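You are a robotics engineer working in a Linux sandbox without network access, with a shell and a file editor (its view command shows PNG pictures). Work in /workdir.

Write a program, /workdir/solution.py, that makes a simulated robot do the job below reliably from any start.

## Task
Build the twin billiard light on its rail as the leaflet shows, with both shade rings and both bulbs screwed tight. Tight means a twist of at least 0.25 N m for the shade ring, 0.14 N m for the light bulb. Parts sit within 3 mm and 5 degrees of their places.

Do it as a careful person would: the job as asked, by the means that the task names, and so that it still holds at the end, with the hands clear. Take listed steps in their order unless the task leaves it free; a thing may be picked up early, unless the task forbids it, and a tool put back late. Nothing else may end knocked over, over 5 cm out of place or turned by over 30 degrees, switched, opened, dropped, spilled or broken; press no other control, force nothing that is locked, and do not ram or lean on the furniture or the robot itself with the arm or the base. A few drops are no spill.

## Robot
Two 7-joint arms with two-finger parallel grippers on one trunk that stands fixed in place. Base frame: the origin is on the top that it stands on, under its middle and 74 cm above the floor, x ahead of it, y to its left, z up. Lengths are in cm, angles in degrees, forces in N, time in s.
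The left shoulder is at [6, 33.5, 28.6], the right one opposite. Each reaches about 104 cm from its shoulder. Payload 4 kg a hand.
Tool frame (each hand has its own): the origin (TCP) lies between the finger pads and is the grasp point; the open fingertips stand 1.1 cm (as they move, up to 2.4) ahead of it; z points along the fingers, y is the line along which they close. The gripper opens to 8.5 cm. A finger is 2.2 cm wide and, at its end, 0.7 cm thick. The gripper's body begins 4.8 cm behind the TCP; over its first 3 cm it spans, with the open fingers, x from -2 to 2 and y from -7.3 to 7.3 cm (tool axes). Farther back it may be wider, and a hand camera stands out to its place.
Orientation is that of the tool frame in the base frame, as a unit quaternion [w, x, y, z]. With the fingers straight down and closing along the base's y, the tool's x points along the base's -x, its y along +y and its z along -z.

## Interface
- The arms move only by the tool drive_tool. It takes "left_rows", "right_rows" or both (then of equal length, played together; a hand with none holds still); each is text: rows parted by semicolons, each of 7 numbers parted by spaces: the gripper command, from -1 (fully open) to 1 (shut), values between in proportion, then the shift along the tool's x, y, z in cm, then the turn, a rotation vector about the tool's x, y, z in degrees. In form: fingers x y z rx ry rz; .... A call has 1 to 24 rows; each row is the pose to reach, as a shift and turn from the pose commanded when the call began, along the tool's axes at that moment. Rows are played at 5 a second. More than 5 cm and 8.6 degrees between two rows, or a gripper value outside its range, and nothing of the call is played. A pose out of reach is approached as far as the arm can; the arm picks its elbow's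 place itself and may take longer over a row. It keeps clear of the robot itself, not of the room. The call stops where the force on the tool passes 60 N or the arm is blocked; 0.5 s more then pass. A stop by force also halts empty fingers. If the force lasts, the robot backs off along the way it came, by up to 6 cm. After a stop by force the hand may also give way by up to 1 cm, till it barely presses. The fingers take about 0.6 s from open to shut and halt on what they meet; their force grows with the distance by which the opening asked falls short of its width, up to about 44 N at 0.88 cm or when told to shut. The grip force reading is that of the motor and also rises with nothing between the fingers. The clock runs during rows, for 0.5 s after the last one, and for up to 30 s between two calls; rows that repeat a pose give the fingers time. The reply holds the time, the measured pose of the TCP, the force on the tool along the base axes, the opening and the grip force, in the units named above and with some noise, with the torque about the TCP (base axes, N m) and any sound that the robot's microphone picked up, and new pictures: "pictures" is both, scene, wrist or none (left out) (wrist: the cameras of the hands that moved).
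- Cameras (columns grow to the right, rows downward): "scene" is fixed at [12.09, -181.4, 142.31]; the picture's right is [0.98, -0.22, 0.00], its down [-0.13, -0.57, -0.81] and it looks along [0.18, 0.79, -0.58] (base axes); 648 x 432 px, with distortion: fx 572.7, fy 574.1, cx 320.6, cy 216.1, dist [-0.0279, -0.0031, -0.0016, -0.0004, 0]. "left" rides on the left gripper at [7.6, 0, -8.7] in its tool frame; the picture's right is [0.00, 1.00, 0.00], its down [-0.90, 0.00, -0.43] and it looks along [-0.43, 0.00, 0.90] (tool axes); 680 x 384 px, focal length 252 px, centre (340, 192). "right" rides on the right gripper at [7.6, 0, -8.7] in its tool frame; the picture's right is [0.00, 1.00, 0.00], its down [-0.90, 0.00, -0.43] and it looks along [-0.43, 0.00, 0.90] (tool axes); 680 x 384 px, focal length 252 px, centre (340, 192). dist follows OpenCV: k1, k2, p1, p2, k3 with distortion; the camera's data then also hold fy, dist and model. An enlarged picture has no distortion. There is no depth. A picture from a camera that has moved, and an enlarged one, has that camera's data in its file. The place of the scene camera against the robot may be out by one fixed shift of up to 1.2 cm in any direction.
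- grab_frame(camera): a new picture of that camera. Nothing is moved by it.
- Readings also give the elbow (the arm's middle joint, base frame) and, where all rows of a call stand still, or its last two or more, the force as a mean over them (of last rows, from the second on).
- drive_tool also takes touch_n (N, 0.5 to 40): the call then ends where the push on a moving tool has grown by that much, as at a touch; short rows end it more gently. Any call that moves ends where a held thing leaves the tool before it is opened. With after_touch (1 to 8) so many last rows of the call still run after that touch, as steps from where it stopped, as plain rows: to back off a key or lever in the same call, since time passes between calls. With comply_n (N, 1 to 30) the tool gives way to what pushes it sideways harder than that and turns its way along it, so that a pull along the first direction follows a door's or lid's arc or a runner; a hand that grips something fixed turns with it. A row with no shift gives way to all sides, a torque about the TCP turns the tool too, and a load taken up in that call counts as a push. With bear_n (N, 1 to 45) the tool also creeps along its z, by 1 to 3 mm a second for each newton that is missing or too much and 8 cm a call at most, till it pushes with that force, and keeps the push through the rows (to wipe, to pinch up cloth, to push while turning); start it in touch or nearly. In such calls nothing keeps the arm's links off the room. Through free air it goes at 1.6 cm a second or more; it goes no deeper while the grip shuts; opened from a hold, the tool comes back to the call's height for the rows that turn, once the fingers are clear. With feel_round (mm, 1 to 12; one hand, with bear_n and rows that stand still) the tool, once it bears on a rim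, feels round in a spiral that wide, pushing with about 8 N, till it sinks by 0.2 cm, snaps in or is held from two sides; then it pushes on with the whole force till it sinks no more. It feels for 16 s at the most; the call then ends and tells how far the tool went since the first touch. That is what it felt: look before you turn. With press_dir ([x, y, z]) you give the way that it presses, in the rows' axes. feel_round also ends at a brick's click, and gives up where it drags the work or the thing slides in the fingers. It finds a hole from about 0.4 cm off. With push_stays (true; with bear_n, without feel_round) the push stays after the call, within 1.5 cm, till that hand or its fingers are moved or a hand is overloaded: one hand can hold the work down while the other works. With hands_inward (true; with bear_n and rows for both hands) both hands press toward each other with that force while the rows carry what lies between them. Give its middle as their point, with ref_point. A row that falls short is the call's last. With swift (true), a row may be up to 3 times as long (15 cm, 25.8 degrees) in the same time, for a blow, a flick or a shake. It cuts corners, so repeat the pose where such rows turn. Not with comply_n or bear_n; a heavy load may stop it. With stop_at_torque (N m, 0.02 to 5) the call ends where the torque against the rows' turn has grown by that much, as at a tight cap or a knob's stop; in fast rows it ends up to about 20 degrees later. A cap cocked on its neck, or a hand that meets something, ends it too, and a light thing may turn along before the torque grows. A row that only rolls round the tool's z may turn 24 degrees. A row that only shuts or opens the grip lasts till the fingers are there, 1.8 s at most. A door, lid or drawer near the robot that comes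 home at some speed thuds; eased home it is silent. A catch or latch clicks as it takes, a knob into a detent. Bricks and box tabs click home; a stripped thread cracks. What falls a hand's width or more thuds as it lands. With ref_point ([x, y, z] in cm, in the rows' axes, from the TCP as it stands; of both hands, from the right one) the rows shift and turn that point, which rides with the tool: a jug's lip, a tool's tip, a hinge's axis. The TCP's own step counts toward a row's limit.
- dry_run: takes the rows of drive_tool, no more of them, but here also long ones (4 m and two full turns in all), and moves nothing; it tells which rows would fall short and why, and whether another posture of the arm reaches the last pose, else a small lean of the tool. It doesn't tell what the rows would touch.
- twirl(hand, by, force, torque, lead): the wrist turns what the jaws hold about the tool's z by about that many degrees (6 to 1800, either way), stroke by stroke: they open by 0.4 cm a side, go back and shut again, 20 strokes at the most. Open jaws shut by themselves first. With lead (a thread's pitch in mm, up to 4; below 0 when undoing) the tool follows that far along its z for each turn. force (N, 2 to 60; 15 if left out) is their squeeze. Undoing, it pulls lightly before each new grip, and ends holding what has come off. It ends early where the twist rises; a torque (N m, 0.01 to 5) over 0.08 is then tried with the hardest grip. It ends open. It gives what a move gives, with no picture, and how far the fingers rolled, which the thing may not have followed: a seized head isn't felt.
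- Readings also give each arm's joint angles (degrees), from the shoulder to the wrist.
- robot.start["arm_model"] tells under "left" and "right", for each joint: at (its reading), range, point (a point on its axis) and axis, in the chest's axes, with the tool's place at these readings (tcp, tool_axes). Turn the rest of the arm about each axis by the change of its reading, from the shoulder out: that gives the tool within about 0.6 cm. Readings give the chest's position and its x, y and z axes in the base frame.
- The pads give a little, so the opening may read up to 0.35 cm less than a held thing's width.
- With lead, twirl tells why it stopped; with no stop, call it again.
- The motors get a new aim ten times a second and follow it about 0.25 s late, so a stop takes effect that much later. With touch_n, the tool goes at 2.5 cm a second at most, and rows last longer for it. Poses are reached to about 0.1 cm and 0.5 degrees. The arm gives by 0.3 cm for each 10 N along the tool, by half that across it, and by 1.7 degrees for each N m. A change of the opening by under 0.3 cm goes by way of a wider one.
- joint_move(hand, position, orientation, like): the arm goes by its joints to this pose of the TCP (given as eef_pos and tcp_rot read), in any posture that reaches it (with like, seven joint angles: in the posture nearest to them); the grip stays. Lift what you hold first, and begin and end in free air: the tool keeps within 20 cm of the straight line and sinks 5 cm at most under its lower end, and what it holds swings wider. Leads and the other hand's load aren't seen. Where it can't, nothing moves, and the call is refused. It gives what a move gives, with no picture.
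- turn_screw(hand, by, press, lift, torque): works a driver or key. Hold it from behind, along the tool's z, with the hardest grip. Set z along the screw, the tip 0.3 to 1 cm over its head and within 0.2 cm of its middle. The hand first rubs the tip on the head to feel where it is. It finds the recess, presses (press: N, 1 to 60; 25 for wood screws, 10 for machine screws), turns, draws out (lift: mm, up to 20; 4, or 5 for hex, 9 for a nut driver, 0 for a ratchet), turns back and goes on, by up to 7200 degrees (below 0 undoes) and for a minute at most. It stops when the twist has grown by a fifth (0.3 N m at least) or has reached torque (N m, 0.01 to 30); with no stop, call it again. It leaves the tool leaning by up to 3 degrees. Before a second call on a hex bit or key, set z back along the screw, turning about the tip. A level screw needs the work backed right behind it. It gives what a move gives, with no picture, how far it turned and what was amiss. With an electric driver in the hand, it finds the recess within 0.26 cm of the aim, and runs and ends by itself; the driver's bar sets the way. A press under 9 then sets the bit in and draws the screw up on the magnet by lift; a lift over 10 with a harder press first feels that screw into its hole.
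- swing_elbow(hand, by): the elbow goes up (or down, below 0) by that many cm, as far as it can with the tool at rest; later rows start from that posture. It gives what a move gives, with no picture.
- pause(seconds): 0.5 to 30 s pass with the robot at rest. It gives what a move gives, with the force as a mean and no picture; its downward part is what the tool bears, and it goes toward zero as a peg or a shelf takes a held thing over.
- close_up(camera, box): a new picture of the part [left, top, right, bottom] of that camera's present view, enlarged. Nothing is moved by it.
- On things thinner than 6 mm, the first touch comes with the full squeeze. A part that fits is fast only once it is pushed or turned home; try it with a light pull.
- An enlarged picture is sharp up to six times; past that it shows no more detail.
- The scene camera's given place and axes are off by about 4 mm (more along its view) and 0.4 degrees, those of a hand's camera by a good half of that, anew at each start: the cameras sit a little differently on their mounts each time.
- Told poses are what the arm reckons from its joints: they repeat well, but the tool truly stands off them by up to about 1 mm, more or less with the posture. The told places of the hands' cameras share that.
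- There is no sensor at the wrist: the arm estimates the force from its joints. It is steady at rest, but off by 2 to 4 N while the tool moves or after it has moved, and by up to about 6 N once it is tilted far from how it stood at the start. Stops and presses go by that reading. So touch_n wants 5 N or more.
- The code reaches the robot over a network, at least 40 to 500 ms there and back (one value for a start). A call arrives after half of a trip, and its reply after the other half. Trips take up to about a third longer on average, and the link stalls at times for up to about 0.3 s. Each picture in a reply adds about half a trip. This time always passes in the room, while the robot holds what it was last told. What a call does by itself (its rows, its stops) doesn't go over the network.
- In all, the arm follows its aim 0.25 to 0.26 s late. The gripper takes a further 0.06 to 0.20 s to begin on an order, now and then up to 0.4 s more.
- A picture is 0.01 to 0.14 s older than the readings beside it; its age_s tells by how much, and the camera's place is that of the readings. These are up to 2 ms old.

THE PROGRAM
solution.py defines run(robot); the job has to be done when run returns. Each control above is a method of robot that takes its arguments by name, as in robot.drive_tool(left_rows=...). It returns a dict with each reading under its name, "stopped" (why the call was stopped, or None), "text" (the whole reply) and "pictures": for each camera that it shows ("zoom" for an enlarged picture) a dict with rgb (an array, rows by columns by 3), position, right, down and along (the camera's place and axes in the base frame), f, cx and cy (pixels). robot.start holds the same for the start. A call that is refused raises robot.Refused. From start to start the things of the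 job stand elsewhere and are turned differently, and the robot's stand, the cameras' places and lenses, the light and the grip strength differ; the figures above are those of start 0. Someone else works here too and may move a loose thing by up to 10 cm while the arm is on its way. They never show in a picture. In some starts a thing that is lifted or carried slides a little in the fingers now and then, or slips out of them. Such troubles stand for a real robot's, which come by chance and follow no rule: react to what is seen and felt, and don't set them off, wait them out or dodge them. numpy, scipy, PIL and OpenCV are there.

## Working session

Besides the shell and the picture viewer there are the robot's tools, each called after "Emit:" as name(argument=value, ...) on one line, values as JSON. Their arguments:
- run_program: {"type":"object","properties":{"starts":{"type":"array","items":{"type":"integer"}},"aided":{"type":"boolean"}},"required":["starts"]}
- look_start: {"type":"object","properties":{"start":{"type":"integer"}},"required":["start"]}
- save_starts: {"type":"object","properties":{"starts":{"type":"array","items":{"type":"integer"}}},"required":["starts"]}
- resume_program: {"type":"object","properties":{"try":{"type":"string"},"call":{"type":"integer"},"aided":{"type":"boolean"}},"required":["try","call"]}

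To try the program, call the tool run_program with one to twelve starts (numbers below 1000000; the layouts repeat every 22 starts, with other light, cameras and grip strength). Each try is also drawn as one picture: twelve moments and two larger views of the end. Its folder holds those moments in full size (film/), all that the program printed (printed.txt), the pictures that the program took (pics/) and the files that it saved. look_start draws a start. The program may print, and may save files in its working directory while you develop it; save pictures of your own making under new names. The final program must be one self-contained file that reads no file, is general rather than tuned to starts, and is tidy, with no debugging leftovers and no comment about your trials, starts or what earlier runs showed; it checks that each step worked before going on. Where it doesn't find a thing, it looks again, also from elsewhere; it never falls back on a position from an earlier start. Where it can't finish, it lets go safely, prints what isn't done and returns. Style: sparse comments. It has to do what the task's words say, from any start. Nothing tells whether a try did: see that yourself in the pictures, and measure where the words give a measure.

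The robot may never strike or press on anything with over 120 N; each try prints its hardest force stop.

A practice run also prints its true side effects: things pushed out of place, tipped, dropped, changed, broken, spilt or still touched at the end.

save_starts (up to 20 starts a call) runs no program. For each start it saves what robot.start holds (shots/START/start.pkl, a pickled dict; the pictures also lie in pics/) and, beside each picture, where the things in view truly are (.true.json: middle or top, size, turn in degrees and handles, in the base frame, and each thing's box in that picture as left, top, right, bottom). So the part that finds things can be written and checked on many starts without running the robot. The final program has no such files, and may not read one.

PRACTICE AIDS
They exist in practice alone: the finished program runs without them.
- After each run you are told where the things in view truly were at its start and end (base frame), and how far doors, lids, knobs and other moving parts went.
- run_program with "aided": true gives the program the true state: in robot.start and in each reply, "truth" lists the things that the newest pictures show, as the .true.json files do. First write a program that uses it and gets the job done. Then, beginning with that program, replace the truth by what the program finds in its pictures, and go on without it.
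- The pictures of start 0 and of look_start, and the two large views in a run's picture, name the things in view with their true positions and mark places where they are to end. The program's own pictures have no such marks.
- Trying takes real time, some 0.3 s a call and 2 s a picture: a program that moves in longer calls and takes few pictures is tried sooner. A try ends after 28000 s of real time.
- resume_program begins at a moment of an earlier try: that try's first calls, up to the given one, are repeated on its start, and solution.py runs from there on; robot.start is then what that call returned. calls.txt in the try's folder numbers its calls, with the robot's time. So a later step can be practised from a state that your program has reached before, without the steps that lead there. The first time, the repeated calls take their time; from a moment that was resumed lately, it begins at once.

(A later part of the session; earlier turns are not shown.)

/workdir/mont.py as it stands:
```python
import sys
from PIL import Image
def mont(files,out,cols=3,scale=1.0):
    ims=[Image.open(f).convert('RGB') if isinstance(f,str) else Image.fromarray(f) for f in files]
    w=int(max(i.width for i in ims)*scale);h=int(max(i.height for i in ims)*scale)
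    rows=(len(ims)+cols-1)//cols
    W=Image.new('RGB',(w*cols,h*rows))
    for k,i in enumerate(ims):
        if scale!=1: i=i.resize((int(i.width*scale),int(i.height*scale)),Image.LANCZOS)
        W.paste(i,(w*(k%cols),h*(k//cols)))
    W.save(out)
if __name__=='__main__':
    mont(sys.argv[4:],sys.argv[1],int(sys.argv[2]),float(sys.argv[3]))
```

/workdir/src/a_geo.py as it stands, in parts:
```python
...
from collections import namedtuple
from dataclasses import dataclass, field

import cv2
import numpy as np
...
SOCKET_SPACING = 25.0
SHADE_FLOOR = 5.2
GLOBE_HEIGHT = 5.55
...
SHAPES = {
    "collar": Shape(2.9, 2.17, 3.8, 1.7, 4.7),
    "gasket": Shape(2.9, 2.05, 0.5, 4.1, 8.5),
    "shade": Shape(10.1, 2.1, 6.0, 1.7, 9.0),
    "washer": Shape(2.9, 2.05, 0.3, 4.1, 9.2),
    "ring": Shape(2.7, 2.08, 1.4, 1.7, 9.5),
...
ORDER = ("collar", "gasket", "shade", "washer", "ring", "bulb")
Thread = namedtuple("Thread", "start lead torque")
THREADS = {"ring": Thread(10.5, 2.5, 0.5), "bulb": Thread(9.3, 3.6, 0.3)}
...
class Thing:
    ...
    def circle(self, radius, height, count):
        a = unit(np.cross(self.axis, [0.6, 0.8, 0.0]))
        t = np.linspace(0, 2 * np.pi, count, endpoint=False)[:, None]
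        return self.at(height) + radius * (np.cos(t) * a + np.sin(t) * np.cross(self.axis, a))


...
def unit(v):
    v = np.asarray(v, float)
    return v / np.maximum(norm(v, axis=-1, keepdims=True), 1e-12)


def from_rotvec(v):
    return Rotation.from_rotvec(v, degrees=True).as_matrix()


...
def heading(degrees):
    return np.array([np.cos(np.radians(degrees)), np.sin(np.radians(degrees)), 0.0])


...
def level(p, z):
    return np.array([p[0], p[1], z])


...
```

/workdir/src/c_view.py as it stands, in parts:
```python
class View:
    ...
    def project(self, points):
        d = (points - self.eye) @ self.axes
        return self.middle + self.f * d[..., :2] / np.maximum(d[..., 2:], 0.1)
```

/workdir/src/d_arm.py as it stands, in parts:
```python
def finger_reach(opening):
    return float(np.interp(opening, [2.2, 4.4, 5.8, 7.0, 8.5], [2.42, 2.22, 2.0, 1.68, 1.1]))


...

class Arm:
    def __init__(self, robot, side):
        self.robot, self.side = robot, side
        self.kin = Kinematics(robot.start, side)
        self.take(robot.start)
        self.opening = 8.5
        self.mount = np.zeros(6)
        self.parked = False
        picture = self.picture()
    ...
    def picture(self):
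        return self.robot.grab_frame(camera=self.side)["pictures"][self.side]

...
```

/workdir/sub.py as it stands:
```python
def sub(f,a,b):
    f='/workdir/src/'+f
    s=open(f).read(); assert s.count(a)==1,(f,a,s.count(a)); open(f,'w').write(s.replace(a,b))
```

Emit:
run_program(starts=[8], aided=true)

```text
start 8: the program ran to its end; ended at 406 s after 220 calls; force stops 0; side effects: none; picture: runs/020_start8/film.png
truly, at the start (base frame, cm): ribbed lamp collar middle [49.1, -17.3, 3.6], turned 135.0 degrees; shade gasket middle [42.8, -23.7, 4.4], turned 135.0 degrees; lamp shade middle [21.6, -20.2, 4.7], turned 135.0 degrees; brass washer middle [36.4, -30.1, 4.3], turned 135.0 degrees; ribbed lamp collar middle [68.2, 1.8, 3.6], turned 135.0 degrees; shade gasket middle [74.6, 8.1, 4.4], turned 135.0 degrees; lamp shade middle [71.1, 29.3, 4.7], turned 135.0 degrees; brass washer middle [81.0, 14.5, 4.3], turned 135.0 degrees; shade ring middle [30.1, -36.4, 2.4], turned 135.0 degrees; light bulb middle [55.9, -10.6, 6.0], turned 135.0 degrees; shade ring middle [87.3, 20.9, 2.4], turned 135.0 degrees; light bulb middle [61.5, -5.0, 6.0], turned 135.0 degrees; light rail middle [46.7, 4.2, 6.2], turned 45.0 degrees; billiard light leaflet middle [25.0, 22.5, 13.3], turned 34.0 degrees; lamp work board middle [50.6, 0.4, 2.3], turned 45.0 degrees
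truly, at the end (base frame, cm): ribbed lamp collar middle [49.1, -17.3, 3.6], turned 135.0 degrees; shade gasket middle [37.3, -19.0, 2.0], turned 138.0 degrees; lamp shade middle [23.8, -24.7, 4.7], turned 135.0 degrees; brass washer middle [36.4, -30.0, 4.3], turned 135.0 degrees; ribbed lamp collar middle [68.2, 1.8, 3.6], turned 135.0 degrees; shade gasket middle [74.7, 8.0, 4.4], turned 145.0 degrees; lamp shade middle [71.1, 30.2, 4.7], turned 134.0 degrees; brass washer middle [80.9, 14.5, 4.3], turned 135.0 degrees; shade ring middle [30.1, -36.4, 2.4], turned 135.0 degrees; light bulb middle [55.9, -10.6, 6.0], turned 135.0 degrees; shade ring middle [87.3, 20.9, 2.4], turned 135.0 degrees; light bulb middle [61.5, -4.9, 6.0], turned 135.0 degrees; billiard light leaflet middle [25.0, 22.5, 13.3], turned 34.0 degrees; teal t-shirt middle [43.8, 67.7, 3.5], its own corners (two of the hem, then the upper outer ends) [[46.4, 73.7, 0.1], [46.1, 66.8, 0.1], [35.6, 61.0, 0.1], [39.4, 68.8, 0.1]], the middle of its top edge [41.2, 68.1, 7.7], 17% lying open

step 3 up g2.97 f22 [0.02 0.   1.76] t0 z5.6 | side g2.92 f22 [0.06 0.03 1.41] t0 z6.1 | open g6.97 f0 [0.08 0.   2.28] t0 z2.0 | wave g1.13 f23 [-0.01 -2.34  2.2 ] t1 z6.0 | 
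step 3 up g2.97 f23 [0.04 0.04 1.43] t2 z6.0 | side g2.97 f23 [ 0.08 -0.03  1.4 ] t2 z6.0 | open g6.97 f0 [0.03 0.26 2.28] t0 z2.0 | wave! g0.0 f18 [ 0.08 -1.73 13.8 ] t0 z2.0 | 
step 3 up g2.97 f21 [-0.27 -0.03  1.59] t2 z6.1 | side g2.97 f22 [-0.33 -0.04  1.67] t3 z6.0 | open g6.88 f0 [-0.55  0.14  2.21] t0 z2.0 | wave g1.13 f23 [-0.05 -2.39  2.31] t0 z6.1 | 
step 3 up g2.99 f22 [-0.28 -0.03  1.82] t4 z5.8 | side g2.97 f22 [-0.29 -0.1   1.88] t3 z5.8 | open g6.88 f0 [-0.38 -0.18  2.13] t0 z2.0 | wave g1.13 f23 [-0.05 -2.41  2.4 ] t1 z6.0 | 
step 1.5 up! g2.99 f23 [-0.24 -0.1   1.66] t1 z5.5 | side g2.97 f23 [-0.18 -0.03  1.7 ] t2 z5.4 | open g6.88 f0 [-0.43  0.13  2.23] t0 z2.0 | wave g1.13 f23 [-0.07 -2.29  2.39] t0 z5.9 | 
step 3 up g2.99 f20 [-0.28 -0.09  1.87] t7 z5.7 | side g2.97 f22 [-0.31 -0.07  1.93] t7 z5.6 | open g6.88 f0 [-0.4  -0.19  2.24] t0 z2.0 | wave g1.13 f22 [-0.01 -2.34  2.37] t1 z6.0 | 
step 1.5 up g2.97 f21 [-0.31 -0.02  1.73] t2 z5.9 | side g2.97 f22 [-0.34 -0.07  1.73] t2 z6.0 | open g6.88 f0 [-0.51  0.08  2.2 ] t0 z2.0 | wave g1.13 f22 [-0.06 -2.36  2.19] t0 z6.1 | 
step 3 up g2.99 f21 [-0.23 -0.08  1.69] t2 z5.9 | side g2.97 f22 [-0.32 -0.05  1.78] t2 z5.8 | open g6.88 f0 [-0.58  0.    2.19] t0 z2.0 | wave g1.08 f22 [-0.11 -2.4   2.3 ] t0 z6.1 | 
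step 3 up g2.97 f16 [-0.25 -0.01  1.73] t2 z5.9 | side g2.92 f21 [-0.25 -0.12  1.76] t1 z6.1 | open g6.97 f0 [-0.45  0.08  2.22] t0 z2.0 | wave g1.08 f23 [-0.14 -2.36  2.27] t1 z6.1 | done []
```

```bash
cd /workdir; grep -n "'shade'" runs/020_start8/log.txt | sed 's/  */ /g' | cut -c1-190 | tail -n +2 | head; W=200 ./lg 020_start8 "left the tool" 3 0; grep -B3 "'shade', (23" runs/020_start8/log.txt | sed 's/  */ /g' | cut -c1-150; W=200 ./lg 018_start6 "48.3, -9.6" 3 0
```

```text
11:[('collar', array([ 49.1, -17.3, 1.7])), ('collar', array([68.2, 1.8, 1.7])), ('gasket', array([ 42.8, -23.7, 4.1])), ('gasket', array([74.6, 8.1, 4.1])), ('shade', array([ 21.6, -20.2, 1
25: 28 close ('shade', (22.7, -22.3, 4.7), 0)
27: 29 t64 drive r [ 37.15 -20.4 4.3 ] q [ 19 32 -4 127 6 22 -28] F [0 0 0] g 2.21 0.2 ('shade', (23.8, -24.7, 4.7), 0)
64: 63 t126 drive l [74.55 8.18 7.71] q [ 23 60 2 53 5 53 -24] F [ 1 -2 -2] g 2.97 21.2 ('washer', (36.4, -30.0, 4.3), 0) ('gasket', (74.7, 8.2, 6.1), 2) ('shade', (71.1, 29.4, 4.7), 0)
67: 66 t131 drive l [68.95 13.82 4.28] q [ 21 53 3 76 6 37 -24] F [-1 0 -1] g 6.88 0.1 ('gasket', (69.0, 13.7, 2.0), 0) ('shade', (71.1, 30.2, 4.7), 0)
measure around gasket [0. 0. 0.] 0
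 54 t104 r [37.05 -20.79 4.29] q [18 32 -4 127 6 22 -28] F [-1 0 1] g 1.08 23.0 ('gasket', (37.0, -18.5, 2.0), 1)
 55 t106 r [37.1 -20.81 8.4 ] q [17 26 -6 125 5 30 -26] F [-1 0 0] g 1.08 22.9 ('gasket', (37.1, -18.5, 6.1), 1)
 56 t108 r [37.03 -20.76 15.79] q [16 15 -7 120 3 44 -25] F [0 0 0] g 0.0 17.7 STOP row 11 (right hand): the held thing left the tool ('gasket', (37.3, -19.0, 2.0), 0)
 27 t59 drive r [ 37.08 -20.4 12.99] q [ 16 20 -7 121 4 40 -26] F [0 0 0] g 2.21 0.0 
 28 close ('shade', (22.7, -22.3, 4.7), 0)
measure hover gasket [0. 0. 0.] 0
 29 t64 drive r [ 37.15 -20.4 4.3 ] q [ 19 32 -4 127 6 22 -28] F [0 0 0] g 2.21 0.2 ('shade', (23.8, -24.7, 4.7), 0)
 71 t138 l [47.12 42.22 38.15] q [2 15 21 76 -5 90 6] F [0 1 -2] g 7.01 0.0 
 72 t142 r [49.05 -17.21 13.01] q [20 32 0 99 0 50 10] F [-1 -1 0] g 6.91 0.1 
measure hover collar [0. 0. 0.] 0
 74 t146 r [49.16 -17.36 5.34] q [19 39 0 103 0 38 11] F [-1 0 -1] g 6.91 0.0 ('collar', (48.3, -9.6, 3.6), 0)
```

```bash
cd /workdir
cat > data.py <<'E'
import pickle,glob,json,sys,os,numpy as np
from PIL import Image
NAMES = {'ribbed lamp collar': 'collar', 'shade gasket': 'gasket', 'lamp shade': 'shade', 'brass washer': 'washer', 'shade ring': 'ring', 'light bulb': 'bulb'}
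np.set_printoptions(precision=2,suppress=True,linewidth=200)
def lib():
    import types
    m=types.ModuleType('S'); sys.modules['S']=m
    m.LOG=lambda *a:None; m.NOTE=lambda *a,**k:None
    for f in ('a_geo','c_view','d_arm','e_job'): exec(compile(open(f'/workdir/src/{f}.py').read(),f'/workdir/src/{f}.py','exec'),m.__dict__)
    return m
def notes(run):
    d=glob.glob(f'/workdir/runs/{run}')[0]
    N=pickle.load(open(d+'/notes.pkl','rb'))
    J=[(f,json.load(open(f))) for f in sorted(glob.glob(d+'/pics/*.json'),key=lambda f:int(os.path.basename(f).split('_')[0]))]
    i=0
    for n in N:
        for k in range(i,len(J)):
            j=J[k][1]
            if j['f']==n['pic']['f'] and j['cx']==n['pic']['cx'] and j['cy']==n['pic']['cy'] and np.allclose(j['position'],n['pic']['position']):
                n['file']=J[k][0][:-5]+'.png'; i=k; break
    return N
def pic(n): return dict(n['pic'],rgb=np.array(Image.open(n['file']).convert('RGB')))
def true(truth,kind):
    out=[]
    for t in truth:
        if NAMES.get(t['name'])==kind: out.append((np.array(t['centre'],float),t.get('tilt',0)))
    if kind=='socket': out=[(np.array([37.85,-4.61,7.7]),0),(np.array([55.53,13.06,7.7]),0)]
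    return out
E
cat > dev/v1.py <<'E'
import sys; sys.path.insert(0,'/workdir')
from data import *
import cv2
S=lib()
def lab(rgb):
    g=np.log(cv2.GaussianBlur(rgb.astype(np.float32),(0,0),.8)+8)
    return np.dstack([g.mean(2),g[...,0]-g[...,1],g[...,1]-g[...,2]])
def stat(p,c,kind):
    v=S.View(p,np.zeros(6)); F=lab(p['rgb'])
    if kind=='wood': P=np.array([S.level(np.array([46.7,4.2,0])+u*S.heading(45)+9*S.heading(-45),1.7) for u in range(-24,24)])
    else:
        sh=S.SHAPES[kind]; t=S.Thing(kind,c-sh.height/2*S.UP)
        r,h={'socket':(.8,5.9),'bulb':(1.2,5.55),'shade':(4,.2)}.get(kind,((sh.radius+sh.bore)/2,sh.height))
        P=t.circle(r,h,32)
    uv=v.project(P).round().astype(int); ok=(uv>0).all(1)&(uv<[680,384 if p['f']>260 else 225]).all(1)
    if ok.sum()<20: return None
    return np.median(F[uv[ok,1],uv[ok,0]],0)
A={}
for i in range(24):
    s=pickle.load(open(f'/workdir/shots/{i}/start.pkl','rb'))
    for side in('left','right'):
        T=json.load(open(glob.glob(f'/workdir/shots/{i}/pics/*{side}*.true.json')[0]))['things']
        for k in S.ORDER+('socket','wood'):
            for c,_ in (true(T,k) if k!='wood' else [(0,0)]):
                x=stat(s['pictures'][side],c,k)
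                if x is not None: A.setdefault(('start',k),[]).append(x)
for r in ('018_start1','018_start4','018_start5','018_start6','017_start0','017_start2'):
    for n in notes(r):
        if n['kind'] and n['tag']!='search':
            T=true(n['truth'],n['kind'])
            if not T: continue
            c=min(T,key=lambda t:np.linalg.norm(t[0]-n['foot']))[0]
            x=stat(pic(n),c,n['kind'])
            if x is not None: A.setdefault(('zoom',n['kind']),[]).append(x)
for k,v in A.items(): print(k,len(v),*np.percentile(v,[3,50,97],axis=0).T)
E
python dev/v1.py; python - <<'E'
import sys; sys.path.insert(0,'/workdir')
from data import *; from mont import mont
mont([n['file'] for r in ('018_start1','018_start6') for n in notes(r) if n['tag']=='survey'],'/workdir/pics/m.png',4,0.58)
E
```

```text
('start', 'collar') 41 [4.34 4.76 4.98] [-0.01  0.04  0.09] [0.04 0.08 0.15]
('start', 'gasket') 41 [4.21 4.56 4.71] [0.51 0.78 0.9 ] [0.1  0.19 0.25]
('start', 'bulb') 36 [5.17 5.51 5.57] [-0.02  0.    0.07] [-0.    0.04  0.1 ]
('start', 'socket') 55 [3.1  3.63 4.08] [0.28 0.52 0.61] [0.52 1.34 1.67]
('start', 'wood') 41 [4.67 4.85 5.02] [0.15 0.2  0.23] [0.32 0.36 0.4 ]
('start', 'washer') 25 [4.67 4.88 5.26] [0.07 0.22 0.26] [0.58 0.85 0.96]
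('start', 'ring') 10 [4.85 5.29 5.45] [0.02 0.05 0.08] [0.05 0.08 0.16]
('start', 'shade') 2 [5.18 5.18 5.18] [0.02 0.02 0.03] [0.04 0.05 0.05]
('zoom', 'socket') 179 [3.36 3.89 4.95] [0.04 0.43 0.57] [0.06 1.45 1.88]
('zoom', 'collar') 73 [4.4  4.62 5.17] [-0.04  0.03  0.04] [0.02 0.06 0.08]
('zoom', 'gasket') 82 [3.95 4.24 4.53] [0.73 0.85 0.91] [0.11 0.17 0.2 ]
('zoom', 'shade') 44 [5.01 5.2  5.44] [-0.01  0.03  0.04] [0.03 0.05 0.07]
('zoom', 'washer') 36 [4.22 4.45 4.86] [0.22 0.26 0.28] [0.99 1.03 1.05]
('zoom', 'ring') 42 [4.77 5.06 5.47] [0.01 0.04 0.11] [0.07 0.09 0.17]
('zoom', 'bulb') 42 [4.55 5.07 5.25] [-0.    0.04  0.07] [0.05 0.08 0.13]
```

View /workdir/pics/m.png

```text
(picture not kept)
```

```bash
cd /workdir
cat > src/c_view.py <<'E'


# Circular edges as (radius, height, seen): all round, on the near wall, or through the bore.
EDGES = {
    "collar": [(2.9, 3.8, "all"), (2.17, 3.8, "all"), (2.9, 0.0, "wall")],
    "gasket": [(2.9, 0.5, "all"), (2.05, 0.5, "all"), (2.9, 0.0, "wall"), (2.05, 0.0, "bore")],
    "shade": [(10.1, 6.0, "all"), (9.8, 6.0, "all"), (2.1, 0.2, "all")],
    "washer": [(2.9, 0.3, "all"), (2.05, 0.3, "all"), (2.9, 0.0, "wall"), (2.05, 0.0, "bore")],
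    "ring": [(2.68, 1.4, "all"), (2.08, 1.4, "all"), (2.68, 0.0, "wall"), (2.08, 0.0, "bore")],
    "socket": [(1.36, 5.9, "all")],
}
# Outline of the bulb's cap and neck as (radius, height, flare).
BULB_SIDES = np.array([(1.3, h, 0.0) for h in (0.8, 1.2, 1.6, 2.0)])
DIRECTIONS = 12


def ramp(x, low, high):
    return np.clip((x - low) / (high - low), 0, 1)


def dot(a, b):
    return np.einsum("...i,...i", a, b)[..., None]


class View:
    def __init__(self, picture, mount):
        self.picture = picture
        axes = np.column_stack([picture["right"], picture["down"], picture["along"]])
        self.eye = np.asarray(picture["position"]) + axes @ mount[:3]
        self.axes = axes @ from_rotvec(mount[3:])
        self.f = picture["f"]
        self.middle = np.array([picture["cx"], picture["cy"]]) - 0.5
        self.clear = np.zeros(picture["rgb"].shape[:2], np.uint8)
        self.clear[2:-2, 2:-2] = 1
        self.maps = {}

    def project(self, points):
        d = (points - self.eye) @ self.axes
        return self.middle + self.f * d[..., :2] / np.maximum(d[..., 2:], 0.5)

    def pixels(self, points):
        u, v = np.moveaxis(np.rint(self.project(points)).astype(int), -1, 0)
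        return np.clip(v, 0, self.clear.shape[0] - 1), np.clip(u, 0, self.clear.shape[1] - 1)

    def hide(self, points):
        cv2.fillConvexPoly(self.clear, cv2.convexHull(np.rint(self.project(points)).astype(np.int32)), 0)

    @cached_property
    def channels(self):
        """Logarithms of the brightness, of red over green and of green over blue."""
        grain = float(np.clip(self.f / 500, 0.7, 1.5))
        log = np.log(cv2.GaussianBlur(np.asarray(self.picture["rgb"], np.float32), (0, 0), grain) + 8)
        return np.dstack([log.mean(2), log[..., 0] - log[..., 1], log[..., 1] - log[..., 2]])

    def colour(self, kind):
        if kind not in self.maps:
            light, red, yellow = np.moveaxis(self.channels, -1, 0)
            if kind == "gasket":
                match = ramp(red - yellow, 0.1, 0.35)
            elif kind == "washer":
                match = ramp(yellow - red, 0.28, 0.45) * ramp(red, 0.42, 0.32)
            elif kind == "socket":
                match = ramp(yellow + red, 0.65, 1.0) * ramp(yellow - red, -0.1, 0.1)
            else:
                match = ramp(yellow + red, 0.5, 0.33) * ramp(light, 3.9, 4.3)
            self.maps[kind] = match
        return self.maps[kind]

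    def edges(self, slack):
        """How clearly an edge runs in each direction within `slack` pixels of each pixel."""
        slack = min((0, 1, 2, 3, 5, 7, 10, 14, 20), key=lambda s: abs(s - slack))
        if 0 not in self.maps:
            gx, gy = (cv2.Sobel(self.channels, cv2.CV_32F, i, 1 - i, scale=1 / 8) for i in (1, 0))
            a, b = (gy * gy - gx * gx).sum(2), -2 * (gx * gy).sum(2)
            strength, angle = np.sqrt(np.hypot(a, b)), np.arctan2(b, a) / 2
            crest = (strength / np.maximum(cv2.dilate(strength, np.ones((3, 3))), 1e-6)) ** 2
            strength = crest * strength ** 2 / (strength ** 2 + max(0.008, 3 * np.percentile(strength, 30)) ** 2)
            steps = np.arange(DIRECTIONS, dtype=np.float32) * np.float32(np.pi / DIRECTIONS)
            self.maps[0] = (255 * strength * np.square(np.cos(angle - steps[:, None, None])) ** 5).astype(np.uint8)
        if slack not in self.maps:
            disc = cv2.getStructuringElement(cv2.MORPH_ELLIPSE, (2 * slack + 1,) * 2)
            self.maps[slack] = np.array([cv2.blur(cv2.dilate(m, disc), (slack + 1 | 1,) * 2) for m in self.maps[0]])
        return self.maps[slack]


def contours(kind, feet, axes, eye, count):
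    """For many poses: outline points, their tangents, whether they show, and points on the face."""
    shape = SHAPES[kind]
    feet, axes = feet[:, None], axes[:, None]
    if kind in REVERSIBLE:
        under = dot(eye - feet, axes) < shape.height / 2
        feet, axes = feet + under * shape.height * axes, np.where(under, -axes, axes)
    rise = dot(eye - feet, axes)
    u = unit(eye - feet - rise * axes)
    v, away = np.cross(axes, u), dot(eye - feet, u)
    phi = ((np.arange(count) + 0.5) * 2 * np.pi / count)[:, None]
    out, along = np.cos(phi) * u + np.sin(phi) * v, np.cos(phi) * v - np.sin(phi) * u
    pieces = []
    if kind == "bulb":
        globe = feet + GLOBE_HEIGHT * axes
        sight, sine = unit(eye - globe), shape.radius / norm(eye - globe, axis=-1, keepdims=True)
        w = np.cross(v, sight)
        disc = shape.radius * np.sqrt(1 - sine ** 2) * (np.cos(phi) * w + np.sin(phi) * v)
        middle = globe + shape.radius * sine * sight
        pieces.append((middle + disc, np.cross(sight, disc), dot(middle + disc - globe, axes) > -1.5))
        radius, height, flare = BULB_SIDES.T[..., None]
        cosine = (radius + flare * (rise - height)) / np.maximum(away, 0.01)
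        for side in (-1, 1):
            out = cosine * u + side * np.sqrt(np.maximum(1 - cosine ** 2, 0)) * v
            points = feet + height * axes + radius * out
            beside = norm(np.cross(unit(points - eye), globe - eye), axis=-1, keepdims=True) > shape.radius
            pieces.append((points, axes + flare * out, beside & (abs(cosine) < 1)))
        face = middle + 0.75 * disc
    else:
        for radius, height, seen in EDGES[kind]:
            points = feet + height * axes + radius * out
            if seen == "wall":
                shows = away * np.cos(phi) > radius
            elif seen == "bore":
                share = (shape.height - height) / np.maximum(rise - height, 0.01)
                shows = norm((1 - share) * radius * out + share * away * u, axis=-1, keepdims=True) < radius
            else:
                shows = np.ones_like(points[..., :1], bool)
            pieces.append((points, along, shows))
        radius, height = {"shade": (9.0, 5.0), "socket": (0.9, 5.9)}.get(
            kind, ((shape.radius + shape.bore) / 2, shape.height))
        face = feet + height * axes + radius * out
    points, tangents, shows = (np.concatenate(x, 1) for x in zip(*pieces))
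    return points, tangents, shows[..., 0], face


def rate(kind, feet, axes, views, slack, count=16):
    """How well poses of a thing match the views, from 0 to 1, with edges allowed `slack` cm off."""
    total, weight = np.zeros(len(feet)), np.zeros(len(feet))
    for view in views:
        edges = view.edges(slack * view.f / max(6.0, np.median((feet - view.eye) @ view.axes[:, 2])))
        for i in range(0, len(feet), 2000):
            batch = slice(i, i + 2000)
            points, tangents, shows, face = contours(kind, feet[batch], axes[batch], view.eye, count)
            d = view.project(points + 0.01 * tangents) - view.project(points)
            direction = np.rint(np.arctan2(d[..., 1], d[..., 0]) * DIRECTIONS / np.pi).astype(int) % DIRECTIONS
            at, on_face = view.pixels(points), view.pixels(face)
            seen, face_seen = shows * view.clear[at], view.clear[on_face]
            outline = (edges[(direction, *at)] * seen).sum(1) / (255 * shows.sum(1))
            colour = (view.colour(kind)[on_face] * face_seen).sum(1) / np.maximum(face_seen.sum(1), 1)
            total[batch] += outline * ramp(colour, -0.1, 0.8)
            weight[batch] += seen.sum(1) / shows.sum(1)
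    return total / np.maximum(weight, 0.6 if len(views) == 1 else 1.2)


def refine(thing, views, shift, lift=0.0, lean=0.0, rounds=12):
    """The best pose within about `shift` cm sideways, `lift` cm up or down and `lean` degrees, and its rating."""
    random = np.random.default_rng(0)
    pivot = {"bulb": GLOBE_HEIGHT, "shade": 0.0}.get(thing.kind, thing.shape.height)
    sideways = (thing.circle(1, 0, 4) - thing.foot)[:2]
    spread = np.array([shift, shift, lift, np.radians(lean), np.radians(lean)]) * 0.6

    def poses(x):
        axes = unit(thing.axis + (x * spread)[:, 3:] @ sideways)
        return thing.at(pivot) + (x * spread)[:, :3] - pivot * axes, axes

    best, scatter = np.zeros((1, 5)), np.eye(5)
    for i, slack in enumerate(np.geomspace(np.clip(shift / 3, 0.08, 0.3), 0.015, rounds)):
        count = (200 + 200 * bool(lift) + 200 * bool(lean)) * (4 if i == 0 else 1)
        x = np.vstack([best, random.choice(best, count) + random.multivariate_normal(np.zeros(5), scatter, count)])
        merit = rate(thing.kind, *poses(x), views, slack, 24 if i < rounds / 2 else 56) - 0.002 * (x ** 2).sum(1)
        best = x[np.argsort(-merit)[:24]]
        scatter = 0.7 * np.cov(best.T) + 0.15 * scatter
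    x = best[:6].mean(0, keepdims=True)
    feet, axes = poses(x)
    return Thing(thing.kind, feet[0], axes[0]), rate(thing.kind, feet, axes, views, 0.08, 56)[0]
E
python - <<'E'
import sys; sys.path.insert(0,'/workdir')
from sub import sub
sub('a_geo.py',"from dataclasses import dataclass, field\n","from dataclasses import dataclass, field\nfrom functools import cached_property\n")
sub('a_geo.py','Thread = named','REVERSIBLE = ("collar", "gasket", "washer", "ring")\nThread = named')
sub('d_arm.py','class Arm:','''def hide_hand(view, p, R, gap):
    half, tip = gap / 2, finger_reach(gap)
    pad = [(1.15, half, tip), (1.15, half + 0.8, tip), (1.15, half, tip - 4), (1.4, half + 1.5, tip - 3)]
    link = [(1.4, half, tip - 3), (1.6, half + 2.4, tip - 3.5), (2.0, half + 3.5, tip - 6), (2.0, 1.0, -6.0)]
    for side in (-1, 1):
        for piece in (pad, link):
            view.hide(p + np.array([(i * x, side * y, z) for x, y, z in piece for i in (-1, 1)]) @ R.T)
    view.hide(p + np.array([(x, y, -4.8) for x in (-9, 2) for y in (-9, 9)]) @ R.T)


class Arm:''')
E
cat > dev/v2.py <<'E'
import sys,time; sys.path.insert(0,'/workdir')
from data import *
from scipy.optimize import least_squares
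S=lib()
def view(n,mount=np.zeros(6)):
    v=S.View(pic(n),mount); S.hide_hand(v,n['p'],n['R'],n['gap']); return v
def calib(N,side,zfree=True):
    obs=[]
    for n in N:
        if n['tag']=='calib' and n['side']==side:
            v=view(n); t,s=S.refine(S.Thing('socket',n['foot']),[v],.8,.5)
            obs.append((v.picture,v.project(t.at(5.9)),(t.at(5.9)-v.eye)@v.axes[:,2],s,n))
    def res(x,full=True):
        r=[]
        for p,uv,d,s,n in obs:
            v=S.View(p,x[:6]); r+=[*((v.project(x[6:])-uv)*d/v.f/0.02),(((x[6:]-v.eye)@v.axes[:,2])-d)/(0.02*d)]
        return np.r_[r,x[:3]/.25,x[3:6]/.25,(x[8]-10.6)/.05] if full else np.array(r).reshape(-1,3)*.02
    x=least_squares(res,np.r_[np.zeros(6),obs[0][4]['foot']+5.9*S.UP]).x
    return x,res(x,False),[o[3] for o in obs]
if __name__=='__main__':
    M={}
    for r in ('018_start1','018_start4','018_start5','018_start6','017_start0','017_start2','017_start1'):
        N=notes(r)
        for side in('left','right'):
            t=time.time();x,e,s=calib(N,side);M[r,side]=x[:6]
            print(r,side,x,'rms',np.sqrt((e[:,:2]**2).mean()).round(3),'depth%',(100*e[:,2]).mean().round(1),(100*e[:,2]).std().round(1),'score',round(min(s),2),round(time.time()-t,1))
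    pickle.dump(M,open('/workdir/dev/mounts.pkl','wb'))
E
python dev/v2.py
```

```text
018_start1 left [ 0.02  0.02 -0.39  0.   -0.06 -0.1  55.52 13.09 10.52] rms 0.014 depth% 0.4 0.6 score 0.96 1.0
018_start1 right [-0.04  0.08 -0.48  0.12 -0.14 -0.13 37.88 -4.58 10.52] rms 0.012 depth% 0.4 0.6 score 0.96 1.0
018_start4 left [-0.   -0.16  0.38 -0.06 -0.09 -0.2  55.54 13.07 10.56] rms 0.009 depth% -0.0 0.8 score 0.96 0.9
018_start4 right [ 0.13 -0.11 -0.09  0.14 -0.07 -0.2  37.78 -4.63 10.51] rms 0.015 depth% 0.0 0.7 score 0.96 1.0
018_start5 left [-0.06 -0.06 -0.7  -0.06  0.09 -0.   55.52 13.05 10.52] rms 0.022 depth% 1.3 2.0 score 0.94 0.9
018_start5 right [-0.22  0.21  0.04 -0.16 -0.01 -0.24 37.8  -4.57 10.53] rms 0.021 depth% -0.2 0.7 score 0.96 0.9
018_start6 left [-0.05  0.05 -0.17  0.1  -0.02 -0.16 55.5  13.08 10.55] rms 0.009 depth% 0.2 0.7 score 0.96 0.9
018_start6 right [-0.06 -0.04 -0.53 -0.09 -0.07  0.07 37.76 -4.64 10.53] rms 0.01 depth% -0.1 0.8 score 0.96 0.9
017_start0 left [-0.17  0.   -0.17  0.4   0.17  0.   55.47 13.08 10.54] rms 0.008 depth% 0.0 0.5 score 0.96 1.0
017_start0 right [-0.06  0.15 -0.22 -0.23 -0.02 -0.01 37.88 -4.6  10.51] rms 0.013 depth% 0.0 0.8 score 0.96 1.0
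017_start2 left [ 0.13  0.13  0.08  0.05  0.04 -0.   55.47 13.09 10.54] rms 0.013 depth% 0.2 0.7 score 0.96 0.9
017_start2 right [-0.    0.35 -0.22  0.07  0.46 -0.12 37.66 -4.56 10.47] rms 0.021 depth% 0.2 0.8 score 0.96 0.9
017_start1 left [-0.01  0.03 -0.45  0.01  0.03 -0.05 55.52 13.09 10.58] rms 0.023 depth% 1.0 1.9 score 0.93 0.9
017_start1 right [-0.01  0.06 -0.42  0.07 -0.22 -0.13 37.86 -4.58 10.5 ] rms 0.014 depth% -0.0 0.6 score 0.96 1.0
```

```bash
cd /workdir && sed -i 's/(1.36, 5.9, "all")/(1.36, 5.8, "all")/; s/(0.9, 5.9)/(0.9, 5.8)/' src/c_view.py && sed -i 's/5\.9/5.8/g; s/10\.6/10.5/' dev/v2.py && python dev/v2.py | cut -c1-130 | head -6; cat > dev/v3.py <<'E'
from v2 import *
import cv2
from scipy.ndimage import maximum_filter
from mont import mont
M=pickle.load(open('/workdir/dev/mounts.pkl','rb'))
ims=[]
for kind in ('socket','collar','gasket','washer','ring','shade'):
    sh=S.SHAPES[kind]
    rs=np.arange(1.2,3.1,.01) if kind!='shade' else np.r_[np.arange(1.9,2.3,.01),np.arange(4.6,5.6,.02),np.arange(9.2,10.4,.02)]
    hs=np.arange(-.3,sh.height+.3,.025); H=np.zeros((len(hs),len(rs)));W=H.copy()
    for r in ('018_start1','018_start4','018_start5'):
        for n in notes(r):
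            if n['kind']==kind and n['tag'] in (('calib',) if kind=='socket' else ('hover','around')):
                v=view(n,M[r,n['side']]); f=n['foot'].copy(); f[2]=round(f[2]-.02,1)
                t,s=S.refine(S.Thing(kind,f),[v],.4)
                E=v.edges(0); ph=np.linspace(0,2*np.pi,48,endpoint=False); o=np.c_[np.cos(ph),np.sin(ph),0*ph]; tg=np.cross(S.UP,o)
                P=t.foot+hs[:,None,None,None]*S.UP+rs[:,None,None]*o
                d=v.project(P+.01*tg)-v.project(P); k=np.rint(np.arctan2(d[...,1],d[...,0])*12/np.pi).astype(int)%12; at=v.pixels(P)
                H+=(E[(k,*at)]*v.clear[at]).sum(-1)/255; W+=v.clear[at].sum(-1)
    H/=W+1
    pk=np.argwhere((H==maximum_filter(H,7))&(H>.2)); pk=sorted(pk,key=lambda p:-H[tuple(p)])[:8]
    print(kind,' '.join(f'({rs[j]:.2f},{hs[i]:.2f}:{H[i,j]:.2f})' for i,j in pk))
E
cd dev && python v3.py; python - <<'E'
from v2 import *
from mont import mont
import cv2
L=[]
for n in notes('018_start4'):
    if n['kind'] in('bulb','ring','shade') and n['side']=='left' and n['tag']!='over': L.append(np.ascontiguousarray(pic(n)['rgb'][:,140:540]))
mont(L,'/workdir/pics/m.png',6,.65)
E
```

```text
018_start1 left [ 0.03 -0.01 -0.36 -0.02 -0.07 -0.07 55.52 13.09 10.46] rms 0.01 depth% 0.3 0.7 score 0.96 0.9
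018_start1 right [-0.03  0.06 -0.45  0.1  -0.16 -0.09 37.88 -4.58 10.47] rms 0.01 depth% 0.4 0.6 score 0.96 0.9
018_start4 left [ 0.   -0.18  0.42 -0.07 -0.11 -0.14 55.54 13.07 10.51] rms 0.008 depth% 0.0 0.8 score 0.96 0.9
018_start4 right [ 0.13 -0.14 -0.06  0.1  -0.1  -0.17 37.78 -4.63 10.46] rms 0.012 depth% 0.1 0.8 score 0.96 1.0
018_start5 left [-0.05 -0.08 -0.68 -0.08  0.07  0.03 55.52 13.05 10.47] rms 0.019 depth% 1.3 1.9 score 0.94 0.9
018_start5 right [-0.21  0.18  0.07 -0.19 -0.02 -0.18 37.81 -4.57 10.48] rms 0.021 depth% -0.1 0.7 score 0.96 0.9
socket (1.36,5.80:0.85) (1.51,6.00:0.65) (1.85,6.00:0.61) (2.00,5.85:0.60) (1.99,0.10:0.34) (1.36,3.58:0.30) (1.54,5.30:0.28) (2.00,3.63:0.27)
collar (2.92,3.80:0.80) (2.06,3.68:0.75) (2.18,3.80:0.71) (2.05,0.10:0.44) (1.99,3.20:0.29) (2.91,0.05:0.27) (1.90,4.05:0.26) (2.93,1.08:0.26)
gasket (2.05,0.45:0.74) (2.89,0.48:0.71) (2.02,0.28:0.61) (2.11,0.60:0.55) (1.80,0.35:0.51) (1.71,0.45:0.43) (1.95,0.08:0.40) (1.92,0.48:0.34)
washer (2.90,0.25:0.78) (2.05,0.25:0.76) (2.06,0.13:0.74) (1.80,0.33:0.71) (1.70,0.45:0.58) (1.77,0.55:0.50) (1.88,-0.05:0.30) (1.92,-0.22:0.28)
ring (2.02,1.23:0.61) (2.66,1.38:0.57) (2.10,1.40:0.56) (2.04,0.08:0.56) (2.15,0.60:0.40) (2.20,-0.10:0.37) (2.03,0.58:0.36) (2.23,-0.27:0.36)
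shade (2.03,0.23:0.78) (9.72,5.85:0.58) (10.12,5.85:0.58) (10.00,5.68:0.52) (1.92,0.08:0.46) (5.50,0.23:0.36) (10.26,5.63:0.32) (10.34,5.75:0.29)
```

View /workdir/pics/m.png

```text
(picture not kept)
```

```bash
cd /workdir
python - <<'E'
s=open('src/c_view.py').read()
i=s.index('    "collar": [(2.9, 3.8'); j=s.index('}\n# Outline of the bulb')
s=s[:i]+'''    "collar": [(2.91, 3.8, "all"), (2.18, 3.8, "all"), (2.06, 3.68, "all"), (2.91, 0.05, "wall"), (2.05, 0.1, "bore")],
    "gasket": [(2.89, 0.5, "all"), (2.05, 0.5, "all"), (2.89, 0.0, "wall"), (2.05, 0.0, "bore")],
    "shade": [(10.12, 5.85, "all"), (9.72, 5.85, "all"), (5.5, 0.22, "bore"), (2.03, 0.22, "bore")],
    "washer": [(2.9, 0.3, "all"), (2.05, 0.3, "all"), (2.9, 0.0, "wall"), (2.05, 0.0, "bore")],
    "ring": [(2.66, 1.4, "all"), (2.13, 1.4, "all"), (2.03, 1.28, "all"), (2.66, 0.0, "wall"), (2.04, 0.1, "bore")],
    "socket": [(1.36, 5.8, "all"), (1.51, 6.0, "all"), (1.85, 6.0, "all"), (2.0, 5.85, "all")],
'''+s[j:]
s=s.replace("""                shows = norm((1 - share) * radius * out + share * away * u, axis=-1, keepdims=True) < radius
""","""                mouth = shape.radius - 0.5 if kind == "shade" else radius
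                shows = norm((1 - share) * radius * out + share * away * u, axis=-1, keepdims=True) < mouth
""")
open('src/c_view.py','w').write(s)
from sub import sub
sub('a_geo.py','SHADE_FLOOR = 5.2','SHADE_FLOOR = 5.5')
E
cd dev; python v2.py | cut -c1-130 | head -4; python - <<'E'
from v2 import *
import cv2
from mont import mont
M=pickle.load(open('/workdir/dev/mounts.pkl','rb'));L=[]
for r in ('018_start1','018_start4','018_start5'):
  for n in notes(r):
    if n['kind']=='bulb' and n['tag']=='lifted' and n['side']=='right':
        v=view(n,M[r,n['side']]); t,s=S.refine(S.Thing('bulb',n['foot']),[v],.4,.4); print(t.foot-n['foot'],s)
        im=cv2.resize(v.picture['rgb'],None,fx=3,fy=3,interpolation=cv2.INTER_CUBIC)
        for rr,h in ((1.3,.5),(1.3,1.5),(1.3,2.3),(1.5,3),(1.75,3.5),(2.0,4)):
            for u in v.project(t.circle(rr,h,60)): cv2.circle(im,tuple((u*3+1).round().astype(int)),1,(255,0,0) if rr==1.3 else (0,255,0),-1)
        L.append(np.ascontiguousarray(im[100:620,760:1280]))
mont(L,'/workdir/pics/m.png',3,.9)
E
```

```text
018_start1 left [ 0.03 -0.   -0.35  0.   -0.06 -0.07 55.52 13.09 10.47] rms 0.008 depth% 0.1 0.2 score 0.76 1.9
018_start1 right [-0.05  0.06 -0.45  0.11 -0.11 -0.13 37.88 -4.57 10.47] rms 0.008 depth% 0.2 0.1 score 0.81 1.9
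018_start4 left [-0.01 -0.18  0.43 -0.03 -0.08 -0.14 55.54 13.07 10.51] rms 0.007 depth% 0.0 0.1 score 0.82 1.7
018_start4 right [ 0.12 -0.13 -0.08  0.14 -0.05 -0.16 37.78 -4.62 10.47] rms 0.01 depth% -0.0 0.1 score 0.82 1.9
[-0.07  0.08  0.15] 0.7615864527629234
[-0.09 -0.04  0.05] 0.7499999999999999
[-0.03  0.04  0.07] 0.7694482444140447
```

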